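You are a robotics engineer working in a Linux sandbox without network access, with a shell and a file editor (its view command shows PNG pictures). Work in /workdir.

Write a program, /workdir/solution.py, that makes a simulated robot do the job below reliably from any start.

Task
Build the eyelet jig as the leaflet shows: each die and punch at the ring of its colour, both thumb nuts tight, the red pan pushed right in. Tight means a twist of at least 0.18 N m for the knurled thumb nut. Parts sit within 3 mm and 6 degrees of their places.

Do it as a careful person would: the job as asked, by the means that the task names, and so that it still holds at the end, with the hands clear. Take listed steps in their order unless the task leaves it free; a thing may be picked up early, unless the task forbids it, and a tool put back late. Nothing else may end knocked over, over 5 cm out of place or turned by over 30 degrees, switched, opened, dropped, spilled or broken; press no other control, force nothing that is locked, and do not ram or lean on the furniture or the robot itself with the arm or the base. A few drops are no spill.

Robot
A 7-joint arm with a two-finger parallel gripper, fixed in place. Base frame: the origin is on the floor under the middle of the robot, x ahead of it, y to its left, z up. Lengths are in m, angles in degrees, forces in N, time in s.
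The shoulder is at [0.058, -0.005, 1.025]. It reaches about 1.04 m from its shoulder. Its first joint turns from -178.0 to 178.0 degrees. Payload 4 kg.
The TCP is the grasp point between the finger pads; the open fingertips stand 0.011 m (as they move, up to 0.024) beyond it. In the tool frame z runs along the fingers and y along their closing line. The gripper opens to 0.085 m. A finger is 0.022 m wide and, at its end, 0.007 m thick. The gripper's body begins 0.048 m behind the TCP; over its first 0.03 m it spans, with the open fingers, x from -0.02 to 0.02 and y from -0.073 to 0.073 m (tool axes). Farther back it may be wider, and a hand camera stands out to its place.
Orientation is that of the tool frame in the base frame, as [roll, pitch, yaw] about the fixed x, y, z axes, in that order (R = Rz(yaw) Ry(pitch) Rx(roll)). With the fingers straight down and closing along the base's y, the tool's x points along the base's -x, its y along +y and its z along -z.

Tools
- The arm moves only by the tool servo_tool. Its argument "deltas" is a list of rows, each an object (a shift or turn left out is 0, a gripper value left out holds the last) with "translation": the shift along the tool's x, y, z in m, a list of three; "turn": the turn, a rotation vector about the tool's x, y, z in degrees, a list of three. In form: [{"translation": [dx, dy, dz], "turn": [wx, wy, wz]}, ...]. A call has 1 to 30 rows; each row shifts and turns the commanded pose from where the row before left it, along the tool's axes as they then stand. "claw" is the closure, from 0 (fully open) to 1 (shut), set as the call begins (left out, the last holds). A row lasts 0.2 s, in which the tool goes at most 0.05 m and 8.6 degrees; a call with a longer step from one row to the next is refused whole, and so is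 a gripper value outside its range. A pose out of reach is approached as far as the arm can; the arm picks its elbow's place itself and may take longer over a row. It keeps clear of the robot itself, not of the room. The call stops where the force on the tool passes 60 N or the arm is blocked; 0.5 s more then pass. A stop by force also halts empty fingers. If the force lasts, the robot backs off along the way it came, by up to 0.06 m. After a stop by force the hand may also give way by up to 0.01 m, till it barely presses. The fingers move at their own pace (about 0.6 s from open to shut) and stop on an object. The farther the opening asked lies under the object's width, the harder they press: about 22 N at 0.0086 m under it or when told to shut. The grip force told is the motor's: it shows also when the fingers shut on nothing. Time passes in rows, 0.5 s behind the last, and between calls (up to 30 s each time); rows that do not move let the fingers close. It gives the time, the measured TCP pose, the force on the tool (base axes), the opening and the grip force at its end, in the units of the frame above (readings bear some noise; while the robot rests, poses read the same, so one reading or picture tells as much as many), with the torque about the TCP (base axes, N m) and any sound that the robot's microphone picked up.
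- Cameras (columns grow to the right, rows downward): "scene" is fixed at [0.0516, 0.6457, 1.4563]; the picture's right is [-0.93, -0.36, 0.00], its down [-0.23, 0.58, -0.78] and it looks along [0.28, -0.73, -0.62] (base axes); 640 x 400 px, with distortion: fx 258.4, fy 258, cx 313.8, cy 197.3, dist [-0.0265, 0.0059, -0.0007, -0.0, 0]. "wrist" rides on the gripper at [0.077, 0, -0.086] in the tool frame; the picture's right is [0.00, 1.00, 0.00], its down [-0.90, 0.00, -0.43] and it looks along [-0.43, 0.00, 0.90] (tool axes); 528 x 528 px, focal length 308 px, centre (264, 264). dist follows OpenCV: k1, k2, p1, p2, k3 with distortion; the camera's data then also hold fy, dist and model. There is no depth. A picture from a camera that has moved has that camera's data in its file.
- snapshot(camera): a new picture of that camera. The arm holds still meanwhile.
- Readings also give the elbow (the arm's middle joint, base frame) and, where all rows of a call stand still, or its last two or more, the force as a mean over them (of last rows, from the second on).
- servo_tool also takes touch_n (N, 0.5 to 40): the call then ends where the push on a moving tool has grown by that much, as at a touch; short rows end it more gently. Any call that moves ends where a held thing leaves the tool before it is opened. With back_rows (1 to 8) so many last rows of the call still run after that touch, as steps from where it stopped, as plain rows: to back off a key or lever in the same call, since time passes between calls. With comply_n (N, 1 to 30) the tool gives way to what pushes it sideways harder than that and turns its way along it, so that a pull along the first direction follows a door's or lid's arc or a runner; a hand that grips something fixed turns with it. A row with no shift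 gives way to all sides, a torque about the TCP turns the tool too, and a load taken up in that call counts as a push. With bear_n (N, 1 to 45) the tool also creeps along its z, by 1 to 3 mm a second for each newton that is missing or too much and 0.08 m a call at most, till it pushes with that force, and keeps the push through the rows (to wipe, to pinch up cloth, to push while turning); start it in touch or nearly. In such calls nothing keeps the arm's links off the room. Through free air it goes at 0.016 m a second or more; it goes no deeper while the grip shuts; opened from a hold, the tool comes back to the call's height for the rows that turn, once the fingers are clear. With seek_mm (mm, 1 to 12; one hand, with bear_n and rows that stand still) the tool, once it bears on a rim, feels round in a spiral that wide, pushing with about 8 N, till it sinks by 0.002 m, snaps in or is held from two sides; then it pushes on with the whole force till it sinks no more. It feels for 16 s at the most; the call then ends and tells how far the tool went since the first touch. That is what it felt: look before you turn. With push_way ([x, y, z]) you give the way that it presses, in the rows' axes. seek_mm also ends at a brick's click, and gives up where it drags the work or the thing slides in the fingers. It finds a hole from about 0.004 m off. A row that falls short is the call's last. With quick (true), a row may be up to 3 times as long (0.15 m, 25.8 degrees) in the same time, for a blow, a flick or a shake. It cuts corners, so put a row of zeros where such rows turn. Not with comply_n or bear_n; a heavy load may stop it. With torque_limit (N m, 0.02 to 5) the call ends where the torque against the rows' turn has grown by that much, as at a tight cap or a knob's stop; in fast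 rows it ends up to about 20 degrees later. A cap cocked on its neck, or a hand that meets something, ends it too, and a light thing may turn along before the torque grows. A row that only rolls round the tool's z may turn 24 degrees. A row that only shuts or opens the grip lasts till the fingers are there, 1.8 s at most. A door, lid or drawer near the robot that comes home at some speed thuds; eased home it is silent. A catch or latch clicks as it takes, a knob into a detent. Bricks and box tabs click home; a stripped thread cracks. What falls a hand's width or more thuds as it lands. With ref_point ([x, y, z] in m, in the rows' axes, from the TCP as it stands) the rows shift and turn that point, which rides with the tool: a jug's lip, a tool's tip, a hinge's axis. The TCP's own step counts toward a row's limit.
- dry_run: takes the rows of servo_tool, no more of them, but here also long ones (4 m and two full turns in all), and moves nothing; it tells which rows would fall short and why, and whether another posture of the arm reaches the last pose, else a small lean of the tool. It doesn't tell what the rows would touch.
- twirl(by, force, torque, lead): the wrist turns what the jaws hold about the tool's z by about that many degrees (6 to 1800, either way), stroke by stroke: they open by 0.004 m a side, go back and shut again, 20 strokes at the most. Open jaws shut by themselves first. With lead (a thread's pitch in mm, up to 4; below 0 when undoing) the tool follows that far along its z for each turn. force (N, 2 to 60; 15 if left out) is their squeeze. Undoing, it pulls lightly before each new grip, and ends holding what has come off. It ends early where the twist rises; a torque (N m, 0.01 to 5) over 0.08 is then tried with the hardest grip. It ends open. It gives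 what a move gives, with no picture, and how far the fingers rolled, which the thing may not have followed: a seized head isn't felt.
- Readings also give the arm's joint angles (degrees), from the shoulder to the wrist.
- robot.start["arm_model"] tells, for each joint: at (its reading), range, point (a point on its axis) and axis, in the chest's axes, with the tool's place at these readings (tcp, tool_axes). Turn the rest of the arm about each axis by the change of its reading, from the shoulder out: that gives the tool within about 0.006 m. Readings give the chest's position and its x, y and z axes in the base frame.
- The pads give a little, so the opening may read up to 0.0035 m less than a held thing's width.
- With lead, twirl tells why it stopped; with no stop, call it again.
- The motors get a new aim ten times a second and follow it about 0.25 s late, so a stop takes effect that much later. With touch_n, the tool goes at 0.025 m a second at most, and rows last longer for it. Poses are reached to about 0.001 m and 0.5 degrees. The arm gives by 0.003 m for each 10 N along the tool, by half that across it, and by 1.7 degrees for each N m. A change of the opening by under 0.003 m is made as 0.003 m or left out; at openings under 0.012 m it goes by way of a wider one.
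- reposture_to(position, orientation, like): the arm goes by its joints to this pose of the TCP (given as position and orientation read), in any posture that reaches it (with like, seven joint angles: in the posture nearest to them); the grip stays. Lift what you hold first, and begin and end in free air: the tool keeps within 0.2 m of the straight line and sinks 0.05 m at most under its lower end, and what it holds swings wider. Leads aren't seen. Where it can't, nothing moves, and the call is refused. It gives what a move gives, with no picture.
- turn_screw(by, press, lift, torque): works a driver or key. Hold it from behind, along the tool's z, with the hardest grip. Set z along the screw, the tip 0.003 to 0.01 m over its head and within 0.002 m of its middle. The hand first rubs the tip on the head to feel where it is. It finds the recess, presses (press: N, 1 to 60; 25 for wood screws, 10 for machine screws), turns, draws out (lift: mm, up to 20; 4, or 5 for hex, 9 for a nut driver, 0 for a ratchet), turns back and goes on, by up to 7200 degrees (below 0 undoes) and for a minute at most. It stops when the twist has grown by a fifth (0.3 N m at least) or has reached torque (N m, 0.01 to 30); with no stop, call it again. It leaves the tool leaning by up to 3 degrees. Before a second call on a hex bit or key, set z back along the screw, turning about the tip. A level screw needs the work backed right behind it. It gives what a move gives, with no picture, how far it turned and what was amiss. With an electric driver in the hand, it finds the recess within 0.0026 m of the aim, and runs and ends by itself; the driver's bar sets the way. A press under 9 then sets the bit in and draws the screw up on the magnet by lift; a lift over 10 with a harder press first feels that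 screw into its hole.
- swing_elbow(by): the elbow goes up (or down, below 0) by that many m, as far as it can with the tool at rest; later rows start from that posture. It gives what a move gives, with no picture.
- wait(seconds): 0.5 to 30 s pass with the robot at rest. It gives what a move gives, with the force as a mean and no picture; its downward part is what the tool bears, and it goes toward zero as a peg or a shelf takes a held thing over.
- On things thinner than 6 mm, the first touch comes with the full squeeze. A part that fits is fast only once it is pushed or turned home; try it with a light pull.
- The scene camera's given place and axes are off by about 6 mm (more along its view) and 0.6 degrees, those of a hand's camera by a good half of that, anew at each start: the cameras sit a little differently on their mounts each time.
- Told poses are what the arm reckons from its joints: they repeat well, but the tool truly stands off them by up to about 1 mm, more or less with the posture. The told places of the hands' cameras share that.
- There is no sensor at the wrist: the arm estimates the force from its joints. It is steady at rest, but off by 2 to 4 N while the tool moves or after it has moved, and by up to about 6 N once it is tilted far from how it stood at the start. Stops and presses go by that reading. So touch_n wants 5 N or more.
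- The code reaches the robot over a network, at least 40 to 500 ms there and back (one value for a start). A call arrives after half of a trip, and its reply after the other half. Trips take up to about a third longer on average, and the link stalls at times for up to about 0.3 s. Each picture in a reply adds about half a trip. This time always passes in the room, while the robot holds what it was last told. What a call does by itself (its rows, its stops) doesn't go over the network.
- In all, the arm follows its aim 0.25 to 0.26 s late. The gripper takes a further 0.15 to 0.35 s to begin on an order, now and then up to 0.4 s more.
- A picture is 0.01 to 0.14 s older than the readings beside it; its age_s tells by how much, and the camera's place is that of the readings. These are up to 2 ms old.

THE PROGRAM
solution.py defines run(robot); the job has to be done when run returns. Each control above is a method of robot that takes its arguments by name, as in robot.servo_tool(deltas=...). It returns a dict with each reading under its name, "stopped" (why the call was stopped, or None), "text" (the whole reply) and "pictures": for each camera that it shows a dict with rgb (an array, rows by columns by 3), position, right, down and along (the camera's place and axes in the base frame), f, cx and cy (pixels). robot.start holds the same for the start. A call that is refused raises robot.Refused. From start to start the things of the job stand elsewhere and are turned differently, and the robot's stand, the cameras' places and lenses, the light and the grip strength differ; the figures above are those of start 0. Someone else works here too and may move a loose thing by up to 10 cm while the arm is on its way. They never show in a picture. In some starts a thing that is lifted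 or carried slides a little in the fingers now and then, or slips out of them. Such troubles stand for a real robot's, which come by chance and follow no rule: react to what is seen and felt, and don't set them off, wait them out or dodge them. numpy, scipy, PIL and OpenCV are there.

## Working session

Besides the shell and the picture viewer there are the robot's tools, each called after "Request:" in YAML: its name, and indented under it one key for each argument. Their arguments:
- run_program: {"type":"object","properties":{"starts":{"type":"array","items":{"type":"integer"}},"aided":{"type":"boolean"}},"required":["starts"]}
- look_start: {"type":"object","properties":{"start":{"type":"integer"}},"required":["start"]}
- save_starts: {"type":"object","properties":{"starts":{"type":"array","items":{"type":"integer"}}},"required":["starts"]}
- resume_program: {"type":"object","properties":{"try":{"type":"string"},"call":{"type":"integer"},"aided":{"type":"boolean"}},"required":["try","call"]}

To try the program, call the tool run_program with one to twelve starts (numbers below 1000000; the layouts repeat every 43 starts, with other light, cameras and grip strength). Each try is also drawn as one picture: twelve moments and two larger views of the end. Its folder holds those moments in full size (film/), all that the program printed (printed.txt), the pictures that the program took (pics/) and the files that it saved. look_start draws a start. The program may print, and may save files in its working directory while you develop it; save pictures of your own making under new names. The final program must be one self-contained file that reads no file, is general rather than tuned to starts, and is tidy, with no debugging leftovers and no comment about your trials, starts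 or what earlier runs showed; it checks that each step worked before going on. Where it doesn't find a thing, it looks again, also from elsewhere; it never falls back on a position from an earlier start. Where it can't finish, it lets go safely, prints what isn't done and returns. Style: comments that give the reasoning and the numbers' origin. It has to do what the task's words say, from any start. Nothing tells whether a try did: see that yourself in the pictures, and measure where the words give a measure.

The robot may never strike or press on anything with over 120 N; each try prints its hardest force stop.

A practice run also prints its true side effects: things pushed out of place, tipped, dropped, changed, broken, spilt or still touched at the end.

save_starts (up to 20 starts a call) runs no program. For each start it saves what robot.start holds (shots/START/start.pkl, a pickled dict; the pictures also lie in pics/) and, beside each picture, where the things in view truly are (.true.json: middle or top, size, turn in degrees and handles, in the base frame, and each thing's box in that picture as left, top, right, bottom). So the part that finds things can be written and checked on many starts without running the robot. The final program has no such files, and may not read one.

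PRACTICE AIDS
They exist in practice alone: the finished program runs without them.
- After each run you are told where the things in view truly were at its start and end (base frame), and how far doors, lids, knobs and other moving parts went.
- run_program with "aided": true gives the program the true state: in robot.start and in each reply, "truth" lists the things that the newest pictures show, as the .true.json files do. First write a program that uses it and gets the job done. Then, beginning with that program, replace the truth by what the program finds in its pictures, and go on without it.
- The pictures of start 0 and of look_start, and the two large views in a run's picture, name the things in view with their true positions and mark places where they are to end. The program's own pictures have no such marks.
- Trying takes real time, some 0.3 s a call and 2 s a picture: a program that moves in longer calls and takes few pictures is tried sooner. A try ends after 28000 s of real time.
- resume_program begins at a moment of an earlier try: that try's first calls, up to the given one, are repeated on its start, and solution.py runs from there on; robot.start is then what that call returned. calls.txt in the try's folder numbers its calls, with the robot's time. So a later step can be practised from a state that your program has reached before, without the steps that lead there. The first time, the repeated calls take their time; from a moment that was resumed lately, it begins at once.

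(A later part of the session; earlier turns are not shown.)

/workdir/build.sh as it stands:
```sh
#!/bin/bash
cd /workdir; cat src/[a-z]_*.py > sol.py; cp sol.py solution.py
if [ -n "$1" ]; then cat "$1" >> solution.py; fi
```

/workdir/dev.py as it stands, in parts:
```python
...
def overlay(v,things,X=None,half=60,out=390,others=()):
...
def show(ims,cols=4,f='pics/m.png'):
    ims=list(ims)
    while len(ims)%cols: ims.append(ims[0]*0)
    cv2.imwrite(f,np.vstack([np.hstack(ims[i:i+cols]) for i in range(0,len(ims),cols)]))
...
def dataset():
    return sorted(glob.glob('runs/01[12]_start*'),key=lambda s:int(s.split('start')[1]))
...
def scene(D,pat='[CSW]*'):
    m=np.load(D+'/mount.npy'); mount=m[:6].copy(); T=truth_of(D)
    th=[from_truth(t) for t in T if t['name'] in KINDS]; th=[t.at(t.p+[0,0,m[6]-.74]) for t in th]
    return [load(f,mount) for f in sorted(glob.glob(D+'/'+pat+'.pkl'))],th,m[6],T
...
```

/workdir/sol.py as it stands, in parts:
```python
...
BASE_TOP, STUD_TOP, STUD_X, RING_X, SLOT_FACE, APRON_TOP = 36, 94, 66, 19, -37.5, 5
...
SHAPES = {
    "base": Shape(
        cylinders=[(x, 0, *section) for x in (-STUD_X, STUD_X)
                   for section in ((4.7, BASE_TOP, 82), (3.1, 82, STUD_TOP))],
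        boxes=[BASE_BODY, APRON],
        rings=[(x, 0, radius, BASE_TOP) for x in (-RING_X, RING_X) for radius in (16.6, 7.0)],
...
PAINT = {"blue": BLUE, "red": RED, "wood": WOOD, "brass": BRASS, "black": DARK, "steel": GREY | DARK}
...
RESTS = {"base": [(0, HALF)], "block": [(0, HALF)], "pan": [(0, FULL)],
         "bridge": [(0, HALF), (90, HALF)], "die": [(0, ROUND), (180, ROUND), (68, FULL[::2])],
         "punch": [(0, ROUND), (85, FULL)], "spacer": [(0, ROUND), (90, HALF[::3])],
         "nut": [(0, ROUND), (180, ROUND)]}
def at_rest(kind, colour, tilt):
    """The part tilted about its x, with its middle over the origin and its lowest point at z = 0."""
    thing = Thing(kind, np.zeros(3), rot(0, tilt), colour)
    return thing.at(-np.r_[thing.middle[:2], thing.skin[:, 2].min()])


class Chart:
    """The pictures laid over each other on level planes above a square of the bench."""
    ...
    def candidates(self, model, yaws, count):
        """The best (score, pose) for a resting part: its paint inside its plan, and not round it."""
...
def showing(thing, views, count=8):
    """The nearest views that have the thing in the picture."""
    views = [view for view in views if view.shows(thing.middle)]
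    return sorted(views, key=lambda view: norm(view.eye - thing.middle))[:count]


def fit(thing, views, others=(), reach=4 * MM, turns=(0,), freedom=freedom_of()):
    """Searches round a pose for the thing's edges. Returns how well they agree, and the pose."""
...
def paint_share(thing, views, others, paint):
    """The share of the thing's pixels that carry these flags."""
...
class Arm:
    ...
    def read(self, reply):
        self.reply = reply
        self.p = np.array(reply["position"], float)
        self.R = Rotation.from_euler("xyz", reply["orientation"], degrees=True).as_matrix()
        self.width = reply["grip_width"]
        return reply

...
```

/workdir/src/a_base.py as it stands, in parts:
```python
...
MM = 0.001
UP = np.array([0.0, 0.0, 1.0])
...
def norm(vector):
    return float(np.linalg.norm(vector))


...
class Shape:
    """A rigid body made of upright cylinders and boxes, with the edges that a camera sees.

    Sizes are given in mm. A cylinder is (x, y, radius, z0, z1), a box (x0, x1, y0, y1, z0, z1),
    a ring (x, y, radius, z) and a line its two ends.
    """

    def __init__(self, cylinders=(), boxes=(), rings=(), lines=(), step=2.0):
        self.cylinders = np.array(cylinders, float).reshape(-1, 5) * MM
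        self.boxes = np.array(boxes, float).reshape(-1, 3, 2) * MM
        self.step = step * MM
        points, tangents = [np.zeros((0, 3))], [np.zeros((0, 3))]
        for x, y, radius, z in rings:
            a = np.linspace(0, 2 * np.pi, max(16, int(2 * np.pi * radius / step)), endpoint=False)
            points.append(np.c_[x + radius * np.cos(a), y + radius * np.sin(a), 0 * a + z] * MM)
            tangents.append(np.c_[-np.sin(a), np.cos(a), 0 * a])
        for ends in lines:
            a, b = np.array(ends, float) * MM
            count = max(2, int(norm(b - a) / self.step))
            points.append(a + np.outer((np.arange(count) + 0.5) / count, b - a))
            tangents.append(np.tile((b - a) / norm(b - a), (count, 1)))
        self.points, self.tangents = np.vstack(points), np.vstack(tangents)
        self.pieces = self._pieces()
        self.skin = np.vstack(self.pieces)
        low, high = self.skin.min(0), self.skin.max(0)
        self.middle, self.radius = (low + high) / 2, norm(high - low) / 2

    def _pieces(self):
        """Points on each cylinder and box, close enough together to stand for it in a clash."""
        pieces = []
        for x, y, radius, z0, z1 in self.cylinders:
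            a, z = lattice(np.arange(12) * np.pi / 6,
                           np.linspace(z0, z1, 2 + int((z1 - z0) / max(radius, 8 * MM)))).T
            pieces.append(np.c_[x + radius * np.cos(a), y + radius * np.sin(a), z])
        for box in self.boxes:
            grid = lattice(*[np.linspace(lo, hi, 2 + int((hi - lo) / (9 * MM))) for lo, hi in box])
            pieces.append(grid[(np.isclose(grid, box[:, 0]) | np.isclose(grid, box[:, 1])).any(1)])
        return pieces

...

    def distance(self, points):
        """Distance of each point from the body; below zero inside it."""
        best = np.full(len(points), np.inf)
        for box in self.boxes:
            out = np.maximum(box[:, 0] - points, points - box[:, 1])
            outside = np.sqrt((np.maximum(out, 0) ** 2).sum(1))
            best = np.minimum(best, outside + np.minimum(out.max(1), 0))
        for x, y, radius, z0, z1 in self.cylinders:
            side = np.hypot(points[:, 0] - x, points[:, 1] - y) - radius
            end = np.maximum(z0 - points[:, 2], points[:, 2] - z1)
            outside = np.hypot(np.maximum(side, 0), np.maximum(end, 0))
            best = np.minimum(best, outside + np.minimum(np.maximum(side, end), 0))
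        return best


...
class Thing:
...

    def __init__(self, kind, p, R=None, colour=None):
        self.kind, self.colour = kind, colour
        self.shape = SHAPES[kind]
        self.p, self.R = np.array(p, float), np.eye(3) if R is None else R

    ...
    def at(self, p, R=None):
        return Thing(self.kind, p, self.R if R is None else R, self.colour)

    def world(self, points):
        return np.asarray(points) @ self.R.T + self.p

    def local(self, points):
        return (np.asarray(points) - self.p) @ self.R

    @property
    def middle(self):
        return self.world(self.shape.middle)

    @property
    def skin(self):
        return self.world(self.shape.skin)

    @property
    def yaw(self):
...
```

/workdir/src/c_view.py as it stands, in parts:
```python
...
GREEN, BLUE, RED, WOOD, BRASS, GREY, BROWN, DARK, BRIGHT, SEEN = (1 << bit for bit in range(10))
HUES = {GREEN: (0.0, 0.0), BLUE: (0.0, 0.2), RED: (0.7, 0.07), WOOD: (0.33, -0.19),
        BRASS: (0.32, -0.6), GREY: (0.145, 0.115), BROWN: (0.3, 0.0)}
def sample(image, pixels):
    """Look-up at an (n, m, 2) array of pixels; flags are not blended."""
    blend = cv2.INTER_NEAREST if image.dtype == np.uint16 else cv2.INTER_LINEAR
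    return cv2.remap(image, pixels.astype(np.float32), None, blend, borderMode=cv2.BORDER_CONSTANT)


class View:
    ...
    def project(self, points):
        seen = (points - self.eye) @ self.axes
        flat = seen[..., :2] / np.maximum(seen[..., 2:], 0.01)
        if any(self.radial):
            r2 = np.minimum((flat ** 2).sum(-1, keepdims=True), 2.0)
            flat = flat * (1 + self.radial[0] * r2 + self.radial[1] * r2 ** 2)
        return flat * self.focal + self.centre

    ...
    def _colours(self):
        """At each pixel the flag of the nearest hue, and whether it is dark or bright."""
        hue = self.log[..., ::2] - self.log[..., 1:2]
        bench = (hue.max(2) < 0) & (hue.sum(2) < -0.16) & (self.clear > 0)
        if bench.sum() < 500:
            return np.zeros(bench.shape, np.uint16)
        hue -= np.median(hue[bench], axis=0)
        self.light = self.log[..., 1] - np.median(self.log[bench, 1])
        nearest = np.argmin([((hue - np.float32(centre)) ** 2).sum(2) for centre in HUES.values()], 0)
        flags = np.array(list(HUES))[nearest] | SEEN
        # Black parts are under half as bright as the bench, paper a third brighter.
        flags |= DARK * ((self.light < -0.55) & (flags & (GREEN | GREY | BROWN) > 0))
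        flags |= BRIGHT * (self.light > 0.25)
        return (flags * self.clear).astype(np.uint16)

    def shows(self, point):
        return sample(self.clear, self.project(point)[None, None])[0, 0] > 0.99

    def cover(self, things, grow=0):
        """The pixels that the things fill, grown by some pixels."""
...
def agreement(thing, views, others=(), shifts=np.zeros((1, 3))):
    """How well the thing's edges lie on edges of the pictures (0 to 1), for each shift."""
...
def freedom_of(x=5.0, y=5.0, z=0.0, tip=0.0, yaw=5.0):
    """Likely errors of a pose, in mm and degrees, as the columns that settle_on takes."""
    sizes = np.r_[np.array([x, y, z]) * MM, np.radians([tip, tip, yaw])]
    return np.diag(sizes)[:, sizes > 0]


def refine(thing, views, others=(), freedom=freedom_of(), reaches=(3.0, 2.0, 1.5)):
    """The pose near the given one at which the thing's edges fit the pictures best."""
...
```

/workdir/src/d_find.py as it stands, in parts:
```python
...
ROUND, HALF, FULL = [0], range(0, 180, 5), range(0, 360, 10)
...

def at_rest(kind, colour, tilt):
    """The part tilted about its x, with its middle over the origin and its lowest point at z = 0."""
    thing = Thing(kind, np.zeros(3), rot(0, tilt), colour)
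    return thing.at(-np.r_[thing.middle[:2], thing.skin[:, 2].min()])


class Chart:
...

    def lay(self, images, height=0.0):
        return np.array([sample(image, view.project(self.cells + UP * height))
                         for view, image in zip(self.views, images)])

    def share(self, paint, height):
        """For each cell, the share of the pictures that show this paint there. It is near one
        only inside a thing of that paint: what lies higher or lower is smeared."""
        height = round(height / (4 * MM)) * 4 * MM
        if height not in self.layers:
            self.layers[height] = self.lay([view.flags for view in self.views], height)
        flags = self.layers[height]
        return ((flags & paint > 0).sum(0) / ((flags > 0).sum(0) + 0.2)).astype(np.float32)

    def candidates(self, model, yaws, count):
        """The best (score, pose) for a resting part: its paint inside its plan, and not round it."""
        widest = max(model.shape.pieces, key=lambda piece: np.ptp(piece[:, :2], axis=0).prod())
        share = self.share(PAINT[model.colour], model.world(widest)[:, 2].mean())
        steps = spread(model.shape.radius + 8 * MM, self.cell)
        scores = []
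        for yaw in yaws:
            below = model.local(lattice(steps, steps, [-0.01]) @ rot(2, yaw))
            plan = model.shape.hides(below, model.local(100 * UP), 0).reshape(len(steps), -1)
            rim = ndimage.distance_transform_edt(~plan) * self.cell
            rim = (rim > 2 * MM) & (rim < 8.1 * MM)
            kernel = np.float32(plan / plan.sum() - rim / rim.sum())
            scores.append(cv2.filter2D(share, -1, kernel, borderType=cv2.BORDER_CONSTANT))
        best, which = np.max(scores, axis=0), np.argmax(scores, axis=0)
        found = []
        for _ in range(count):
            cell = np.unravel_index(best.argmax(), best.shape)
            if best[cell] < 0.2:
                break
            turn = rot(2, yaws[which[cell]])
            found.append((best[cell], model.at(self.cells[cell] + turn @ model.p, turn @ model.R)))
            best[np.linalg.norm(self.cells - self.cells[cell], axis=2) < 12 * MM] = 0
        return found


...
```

View /workdir/pics/m.png

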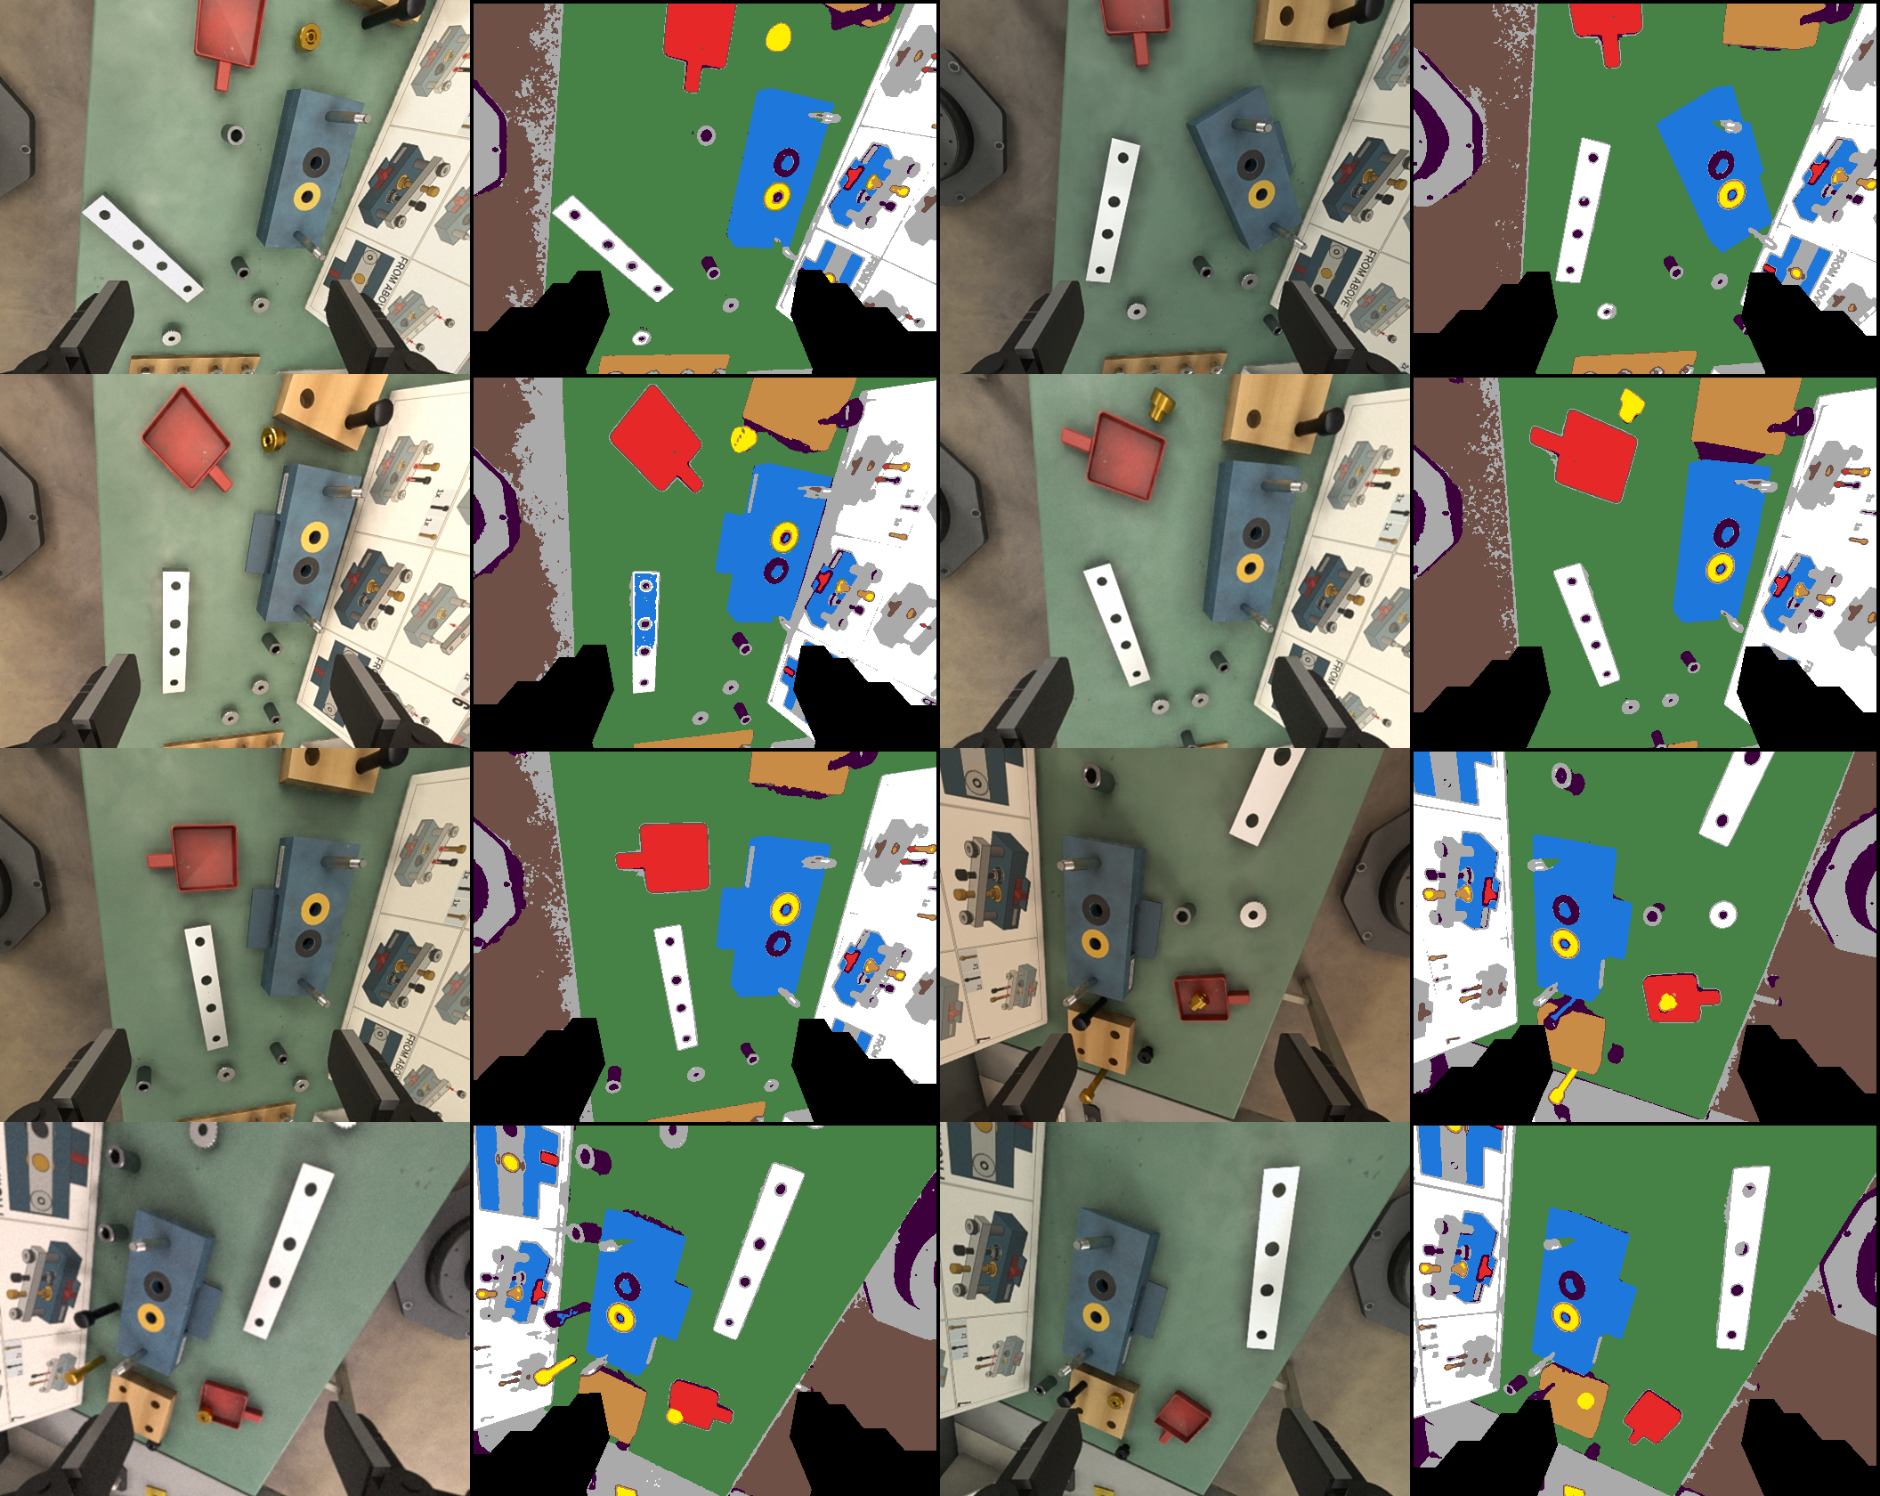

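```bash
cd /workdir && python - <<'EOF'
s=open('/workdir/src/c_view.py').read()
a=s.index("        self.light = self.log"); b=s.index("    def shows")
s=s[:a]+'''        light = self.log[..., 1] - np.median(self.log[bench, 1])
        misfit = [((hue - np.float32(centre)) ** 2).sum(2) for centre in HUES.values()]
        flags = np.array(list(HUES))[np.argmin(misfit, axis=0)]
        # Burnt-out and very dark pixels have lost the cast, so they only look blue.
        flags[(flags == BLUE) & ((light > 0.25) | (light < -1.0))] = GREY
        # Black parts are under half as bright as the bench, paper is a third brighter.
        flags |= DARK * ((light < -0.55) & (flags & (GREEN | GREY | BROWN) > 0))
        flags |= BRIGHT * ((light > 0.25) & (flags & GREY > 0))
        return ((flags | SEEN) * self.clear).astype(np.uint16)

'''+s[b:]
open('/workdir/src/c_view.py','w').write(s)
EOF
./build.sh
cat > t8.py <<'EOF'
from dev import *
import time,sys
KIT=[('pan','red'),('block','wood'),('bridge','steel'),('die','brass'),('die','black'),('punch','brass'),('punch','black'),('spacer','steel'),('nut','steel')]
for D in dataset()[int(sys.argv[1]):int(sys.argv[2])]:
    V,th,z,T=scene(D,'[CS]*'); b=[t for t in th if t.kind=='base'][0]; t0=time.time()
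    ch=Chart(V,b.p,0.38); print(D); big=[t for t in th if t.kind in('base','block','pan','bridge')]
    for kind,col in KIT:
        line=f'{col[:3]} {kind[:4]}:'
        for tilt,yaws in RESTS[kind]:
            line+=f' |{tilt}|'
            for s,c in ch.candidates(at_rest(kind,col,tilt),yaws,4 if len(yaws)==1 else 2):
                oth=[o for o in big if o.kind!=kind]; vs=showing(c,V)
                a,c=fit(c,vs,oth,turns=(0,) if len(yaws)==1 else (-4,-2,0,2,4),freedom=freedom_of(z=3))
                near=min(th,key=lambda t:norm(t.middle-c.middle)); d=norm(near.middle-c.middle)
                ok=str(near)==str(c) and d<.008 and abs(near.tilt-c.tilt)<30
                line+=f" {'*' if ok else near.kind[0] if d<.02 else ''}{s*100:.0f}/{a*100:.0f}/{paint_share(c,vs,oth,PAINT[col])*100:.0f}"+(f'({d*1000:.1f})' if ok else '')
        print('  ',line)
    print(time.time()-t0)
EOF
time python t8.py 0 4
```

```text
runs/011_start43
   red pan: |0| *69/88/90(1.7) 64/68/84
   woo bloc: |0| *57/78/89(1.6) 53/12/71
   ste brid: |0| *70/92/84(1.5) b63/56/78 |90| b52/42/79 b48/25/87
   bra die: |0| *52/82/48(1.1) 49/21/66 47/15/76 33/0/0 |180| 55/21/64 39/20/74 d39/60/43 23/22/66 |68| 62/19/75 d50/24/43
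   bla die: |0| *75/84/77(1.2) 49/4/54 48/-4/87 48/19/89 |180| d62/63/73 56/18/66 52/17/76 s52/53/46 |68| d73/30/75 56/14/95
   bra punc: |0| *45/72/72(2.0) 31/14/11 p25/15/53 25/-2/20 |85| 44/11/48 43/21/57
   bla punc: |0| *60/81/86(2.2) 51/-11/22 46/-2/68 42/26/31 |85| 46/15/82 45/13/75
   ste spac: |0| d75/47/77 73/24/52 73/29/47 n70/21/74 |90| d71/38/65 n70/28/66
   ste nut: |0| *78/75/79(1.7) *76/75/85(2.1) d69/53/77 59/45/69 |180| n66/54/81 d62/48/72 n62/50/82 52/31/65
3.9650583267211914
runs/012_start45
   red pan: |0| *72/89/92(0.7) 67/65/84
   woo bloc: |0| *55/85/80(0.9) *49/43/74(7.0)
   ste brid: |0| *75/93/85(0.5) b67/59/82 |90| b53/29/85 b53/28/85
   bra die: |0| d51/0/0 32/8/39 25/57/0 d25/0/0 |180| d23/0/0 |68| d42/0/0 27/61/0
   bla die: |0| *71/75/82(0.3) 65/0/61 46/17/74 41/20/83 |180| 65/17/86 d62/58/75 60/12/79 s54/43/48 |68| 68/-14/39 d67/31/71
   bra punc: |0| *65/78/83(1.5) 29/4/22 28/2/19 26/10/10 |85| 23/-16/0 22/0/0
   bla punc: |0| *60/81/89(1.3) 53/12/49 52/-5/36 48/0/42 |85| 44/13/83 43/5/48
   ste spac: |0| 71/21/43 69/-16/44 68/18/46 d66/40/90 |90| n70/27/67 n68/29/66
   ste nut: |0| *80/76/85(0.6) *79/78/84(0.7) d64/48/74 57/27/77 |180| n61/54/83 n61/51/85 d60/46/69 58/20/78
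4.125310182571411
runs/012_start47
   red pan: |0| *66/87/90(1.0) p63/45/81
   woo bloc: |0| *58/87/87(1.2) b54/43/80
   ste brid: |0| *75/93/82(0.4) b67/59/77 |90| b52/30/83 b51/30/85
   bra die: |0| *85/82/80(0.8) 42/8/65 28/0/0 27/4/50 |180| d55/59/68 d26/44/56 |68| d76/30/71 d46/35/74
   bla die: |0| *68/81/75(0.8) 45/4/59 40/8/73 38/4/19 |180| d60/59/69 s58/44/55 s46/48/40 45/16/97 |68| d69/31/68 49/5/67
   bra punc: |0| *63/70/79(1.2) 28/15/10 22/10/19 |85| 36/13/35 35/23/37
   bla punc: |0| *60/80/91(1.5) 47/1/39 43/9/43 43/-8/12 |85| 55/10/21 48/11/57
   ste spac: |0| d75/50/72 69/23/54 68/24/53 66/20/52 |90| n72/27/68 n71/21/59
   ste nut: |0| *84/73/85(1.4) *79/79/84(1.3) d66/54/72 58/50/53 |180| n65/49/85 n61/53/84 d59/44/66 s58/31/66
4.304778575897217
runs/012_start48
   red pan: |0| *67/89/91(2.8) p63/45/82
   woo bloc: |0| *69/89/94(1.0) *57/51/91(7.1)
   ste brid: |0| *79/93/80(0.5) b70/58/77 |90| b50/26/86 47/3/99
   bra die: |0| *87/83/87(1.2) 42/20/63 40/13/65 32/19/57 |180| 64/17/69 60/22/74 d53/60/72 27/17/54 |68| d76/21/78 55/8/68
   bla die: |0| d60/38/66 52/8/93 51/13/95 46/12/55 |180| *82/70/85(1.2) s57/38/63 s52/43/53 51/5/52 |68| d71/47/81 55/2/94
   bra punc: |0| *56/60/58(2.0) 27/15/8 26/2/18 25/12/24 |85| 38/18/49 37/14/32
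   bla punc: |0| *63/87/89(1.0) 57/-1/32 50/12/48 43/-9/31 |85| 58/18/74 55/15/65
   ste spac: |0| n67/25/73 64/16/47 n63/20/82 63/24/46 |90| n69/26/65 n67/30/71
   ste nut: |0| *79/78/86(0.8) *74/79/90(0.4) s55/28/67 s54/29/61 |180| n64/54/82 n60/53/90 s55/23/67 s52/29/58
4.25015115737915
real	0m21.446s
user	0m21.115s
sys	0m0.468s
```

```bash
cd /workdir && python - <<'EOF'
s=open('/workdir/src/a_base.py').read()
s=s.replace('''    a ring (x, y, radius, z) and a line its two ends.
    """

    def __init__(self, cylinders=(), boxes=(), rings=(), lines=(), step=2.0):''','''    a ring (x, y, radius, z) and a line its two ends. Points are set along the edges every `step`
    and over the boxes' faces every `mesh`.
    """

    def __init__(self, cylinders=(), boxes=(), rings=(), lines=(), step=2.0, mesh=9.0):''')
s=s.replace("self.pieces = self._pieces()","self.pieces = self._pieces(mesh * MM)").replace("def _pieces(self):","def _pieces(self, mesh):").replace("int((hi - lo) / (9 * MM))","int((hi - lo) / mesh)")
s=s.replace('''    def __init__(self, kind, p, R=None, colour=None):
        self.kind, self.colour = kind, colour
        self.shape = SHAPES[kind]''','''    def __init__(self, kind, p, R=None, colour=None, shape=None):
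        self.kind, self.colour, self.shape = kind, colour, shape or SHAPES[kind]''')
s=s.replace("self.R if R is None else R, self.colour)","self.R if R is None else R, self.colour, self.shape)")
s=s.replace('''    @property
    def middle(self):''','''    def distance(self, points):
        return self.shape.distance(self.local(points))

    @property
    def middle(self):''')
open('/workdir/src/a_base.py','w').write(s)

s=open('/workdir/src/d_find.py').read()
s=s.replace("((flags > 0).sum(0) + 0.2)","((flags > 0).sum(0) + 0.5)")
s=s.replace('''    def lay(self, images, height=0.0):
        return np.array([sample(image, view.project(self.cells + UP * height))
                         for view, image in zip(self.views, images)])
''','''    def lay(self, height, without=()):
        """Each picture's flags on the plane at this height, but for what the things hide."""
        return np.array([sample(view.flags * ~view.cover(without, 2),
                                view.project(self.cells + UP * height)) for view in self.views])
''').replace("self.lay([view.flags for view in self.views], height)","self.lay(height)")
s=s.replace('''    def candidates(self, model, yaws, count):
        """The best (score, pose) for a resting part: its paint inside its plan, and not round it."""''','''    def candidates(self, model, yaws, count):
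        """The likeliest poses of a resting part: its paint inside its plan, and not round it."""''')
s=s.replace("found.append((best[cell], model.at(self.cells[cell] + turn @ model.p, turn @ model.R)))","found.append(model.at(self.cells[cell] + turn @ model.p, turn @ model.R))")
s+='''

def overlap(a, b):
    """How deep the middle of either thing, or the skin of the first, lies in the other."""
    if norm(a.middle - b.middle) > a.shape.radius + b.shape.radius:
        return 0.0
    return -min(b.distance(np.vstack([a.skin, a.middle])).min(), a.distance(b.middle[None])[0])


def propose(chart, wanted, known, count):
    """(agreement, part) for each pose on the chart's floor at which a wanted part may be."""
    proposals = []
    for kind, colour in sorted(set(wanted)):
        for tilt, yaws in RESTS[kind]:
            upright = yaws is ROUND
            for part in chart.candidates(at_rest(kind, colour, tilt), yaws,
                                         count if upright else 1 + count // 5):
                views = showing(part, chart.views)
                score, part = fit(part, views, known, turns=ROUND if upright else range(-6, 7, 2),
                                  freedom=freedom_of(z=3, tip=0 if tilt in (0, 180) else 8))
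                if score > 0.45 and paint_share(part, views, known, PAINT[colour]) > 0.4:
                    proposals.append((score, part))
    return proposals


def find_parts(views, centre, reach, wanted, known):
    """The wanted (kind, colour)s within reach of a point of the bench, as far as they show.

    Large parts come first, since they hide or carry small ones. True poses agree to 0.6 and more,
    a part taken for its like or the wrong way up to a fifth less, so the best claim wins.
    """
    wanted, found = list(wanted), []
    chart = Chart(views, centre, reach)

    def accept(proposals):
        for _, part in sorted(proposals, key=lambda proposal: -proposal[0]):
            # A die or punch in the block's or the base's holes is sunk into their solid shapes.
            free = all(overlap(part, other) < (20 if other.kind in FLOORS else 3) * MM
                       for other in known + found)
            if free and (part.kind, part.colour) in wanted:
                wanted.remove((part.kind, part.colour))
                found.append(part)

    accept(propose(chart, [w for w in wanted if w[0] in ("pan", "block", "bridge")], known, 10))
    proposals = propose(chart, [w for w in wanted if RESTS[w[0]][0][1] is ROUND], known + found, 20)
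    for stand in known + found:
        for floor in FLOORS.get(stand.kind, ()):
            on_top = Chart(showing(stand, views), stand.p + UP * floor * MM, stand.shape.radius)
            proposals += propose(on_top, wanted, known + found, 4) if on_top.views else []
    accept(proposals)
    return found
'''
s=s.replace('''

def at_rest''','''# Heights (mm) at which a part can stand on another: the block has deep and shallow holes.
FLOORS = {"block": (13, 24), "base": (25, BASE_TOP)}


def at_rest''')
open('/workdir/src/d_find.py','w').write(s)
EOF
./build.sh
cat > t8.py <<'EOF'
from dev import *
import time,sys
KIT=[('pan','red'),('block','wood'),('bridge','steel'),('die','brass'),('die','black'),('punch','brass'),('punch','black'),('spacer','steel'),('nut','steel'),('spacer','steel'),('nut','steel')]
for D in dataset()[int(sys.argv[1]):int(sys.argv[2])]:
    V,th,z,T=scene(D,'[CS]*'); b=[t for t in th if t.kind=='base'][0]; t0=time.time()
    b=refine(b,V); F=find_parts(V,b.p,.38,KIT,[b]); line=D[9:]+f' {len(F)}'
    for c in F:
        near=min(th,key=lambda t:norm(t.middle-c.middle)); d=c.middle-near.middle
        ok=str(near)==str(c) and norm(d)<.004 and abs(near.tilt-c.tilt)<10
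        a=agreement(c,showing(c,V),F+[b])[0]
        line+=f" {c.kind[:3]}{a*100:.0f}"+(f'/{norm(d[:2])*1000:.1f},{d[2]*1000:.1f}' if ok else f' !!{near} {d*1000} {c.tilt:.0f} {near.tilt:.0f}!!')
    print(line,round(time.time()-t0))
EOF
export OMP_NUM_THREADS=1; (python t8.py 0 8 > o1.txt &  python t8.py 8 15 > o2.txt; wait; cat o1.txt o2.txt)
```

```text
start43 11 bri92/1.4,0.7 pan88/1.6,-0.8 blo88/1.6,-0.2 spa89/1.9,0.2 spa87/1.5,-0.3 die84/1.1,0.5 die82/1.0,-0.4 pun81/1.8,-1.3 nut75/1.7,-0.2 nut75/2.1,-0.1 pun72/1.2,-1.6 10
start45 11 bri93/0.4,-0.1 pan89/0.4,-0.3 blo89/0.9,-0.1 spa84/0.1,-0.3 pun81/0.6,-1.2 spa79/0.4,-0.4 pun78/0.9,-1.1 nut78/0.5,-0.4 nut76/0.5,-0.4 die74/0.3,-0.1 die68 !!brass die [ 0.85 -0.37  0.64] 180 0!! 12
start47 11 bri93/0.1,-0.4 blo91/1.2,0.3 pan86/0.7,-1.0 spa85/0.6,-0.7 die82/0.6,0.5 die82/0.6,0.4 pun81/0.8,-1.1 nut79/1.0,-0.9 spa77/0.9,-1.3 nut77/0.9,-1.1 pun72/0.5,-1.1 10
start48 11 bri93/0.3,-0.4 blo91/1.0,-0.0 pan89/1.7,-2.1 pun87/0.5,-0.9 spa83/0.7,0.0 spa84/0.9,-0.2 die82/1.1,0.1 nut79/0.3,-0.3 nut78/0.7,-0.3 die70/1.1,0.4 pun60/1.2,-1.6 9
start55 11 bri95/0.5,-0.4 blo91/0.2,0.3 pan87/0.7,-0.5 spa87/0.2,-0.1 die83/0.3,0.2 pun81/0.3,-1.0 spa81/0.7,-0.3 nut80/0.5,-0.7 pun79/0.2,-1.1 nut74/0.5,-0.5 die64/0.3,0.1 11
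start56 11 blo93/0.4,-0.0 bri90/0.7,-0.3 pan88/1.0,-0.9 pun84/0.8,-0.8 spa82/0.9,-0.7 spa76/1.1,-0.4 nut77/0.2,-0.4 die77/0.8,0.2 nut77/0.5,-0.4 pun80/0.7,-1.2 die66/0.7,-0.4 10
start64 11 bri92/0.7,0.2 blo89/1.3,0.1 pan87/1.7,-1.6 die84/1.5,0.3 spa80/0.8,-0.5 pun79/1.3,-1.3 nut79/1.1,-0.6 spa78/1.1,-0.1 nut77/0.7,-0.6 pun68/0.7,-1.6 die57/1.8,-0.2 12
start67 11 bri90/0.7,-0.2 blo91/0.7,0.1 pan85/0.4,-1.1 die84/0.2,0.3 spa84/0.5,-0.2 pun83/0.5,-0.6 spa83/0.4,-0.4 die78/0.4,0.1 nut77/0.7,-0.5 nut76/0.9,-0.5 pun68/0.3,-1.1 11
start68 11 bri93/0.1,-0.2 blo90/0.4,0.2 pan88/0.4,-1.2 pun82/0.5,-0.9 die80/0.6,0.2 pun79/0.6,-1.1 spa79/0.4,-0.1 spa78/0.3,-0.6 nut76/0.5,-1.5 nut74/0.3,-0.7 die69/0.7,-0.2 10
start69 11 bri94/1.3,-0.8 pan89/0.5,-0.9 blo90/0.9,-0.6 spa85/1.0,-0.6 spa83/1.1,-0.3 die83/0.8,0.0 pun83/1.6,-1.3 nut76/1.2,-1.1 nut75/0.8,-1.1 die70 !!black die [ 1.52  0.68 10.56] 180 0!! pun55/2.3,-1.7 11
start71 10 bri92/0.6,0.1 pan86/0.4,-0.6 blo88/0.1,0.2 spa81/0.5,-1.0 die78/0.1,0.5 spa78/0.7,-0.6 pun75/0.4,-0.7 nut75/0.3,-0.4 pun73/0.2,-0.9 nut69/0.8,-0.6 11
start79 11 blo92/1.4,0.1 bri84/0.8,0.2 pan84/1.0,0.2 pun82/1.1,-1.5 die80/0.8,0.1 nut77/1.1,-0.7 spa76/0.7,0.2 spa76/1.0,-0.5 nut75/0.9,-0.6 pun74/1.1,-1.5 die60/1.0,-0.2 10
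start81 11 bri89/0.6,-0.9 blo89/0.8,0.2 pan83/1.5,-1.6 pun80/1.0,-1.3 spa77/1.2,-0.1 spa76/1.1,-0.1 pun76/1.1,-1.2 nut74/1.0,-1.0 nut73/0.5,-1.4 die69/1.4,-0.6 die62/1.0,-0.8 11
start83 10 bri88/1.2,-0.7 pan87/1.2,-2.0 blo89/0.5,-0.2 die84/0.8,0.1 pun81/0.5,-1.1 pun76/1.0,-1.8 nut74/0.8,-0.6 spa72/1.4,-0.7 die71/1.1,0.2 nut63/1.4,-0.2 10
start85 11 bri92/1.2,-0.3 pan87/0.4,-1.1 blo89/0.4,-0.1 pun81/0.9,-1.2 spa79/0.4,-0.7 pun81/0.8,-1.6 nut74/0.6,-0.8 nut72/1.0,-0.5 die72/1.0,-0.2 spa69/0.9,-0.7 die67 !!brass die [-0.54 -0.99  0.7 ] 180 0!! 12
```

```bash
cd /workdir && cat > t9.py <<'EOF'
from dev import *
ims=[]
for D,name,k in (('runs/012_start45','brass die',0),('runs/011_start69','black die',0),('runs/012_start71','brass die',0),('runs/012_start83','spacer',None),('runs/012_start81','brass die',0)):
    V,th,z,T=scene(D,'[CS]*'); c=[t for t in th if str(t)==name]; c=max(c,key=lambda t:t.p[0])
    big=[refine(t,showing(t,V)) for t in th if t.kind in('base','block','pan')]
    vs=showing(c,V); a,c2=fit(c,vs,big,freedom=freedom_of(z=3,tip=8 if 30<c.tilt<150 else 0)); print(D,len(vs),a,(c2.p-c.p)*1000,c2.tilt,c2.p[2]-z,paint_share(c2,vs,big,PAINT[c.colour]),[round(agreement(c2,[v],big)[0],2) for v in vs])
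    ims+=[overlay(v,[c2],c.middle,36,280,big) for v in (vs*3)[:6]]
show(ims,6)
EOF
python t9.py
```

```text
runs/012_start45 8 0.8095709815624315 [ 0.84 -0.35  0.09] 0.0 0.01273515122337765 0.0 [np.float64(0.7), np.float64(0.71), np.float64(0.79), np.float64(0.76), np.float64(0.7), np.float64(0.68), np.float64(0.76), np.float64(0.65)]
runs/011_start69 5 0.8446265488663596 [ 1.53  0.7  -0.73] 0.0 0.011920315131087378 0.0 [np.float64(0.75), np.float64(0.77), np.float64(0.76), np.float64(0.78), np.float64(0.73)]
runs/012_start71 8 0.30159215833554776 [-4.14  1.6   1.79] 89.8945823303984 0.016787277777891907 0.5678043438583683 [np.float64(0.28), np.float64(0.2), np.float64(0.35), np.float64(0.53), np.float64(0.34), np.float64(0.29), np.float64(0.21), np.float64(0.13)]
runs/012_start83 7 0.43950041186048944 [ 0.07  0.94 -1.33] 0.0 -0.001228969029010596 0.9514009422266303 [np.float64(0.65), np.float64(0.77), np.float64(0.02), np.float64(0.03), np.float64(0.78), np.float64(0.47), np.float64(0.16)]
runs/012_start81 8 0.7037078772823274 [ 0.96  0.81 -0.14] 0.0 0.0035080885144317397 0.7868894601542417 [np.float64(0.7), np.float64(0.76), np.float64(0.77), np.float64(0.66), np.float64(0.64), np.float64(0.69), np.float64(0.56), np.float64(0.48)]
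```

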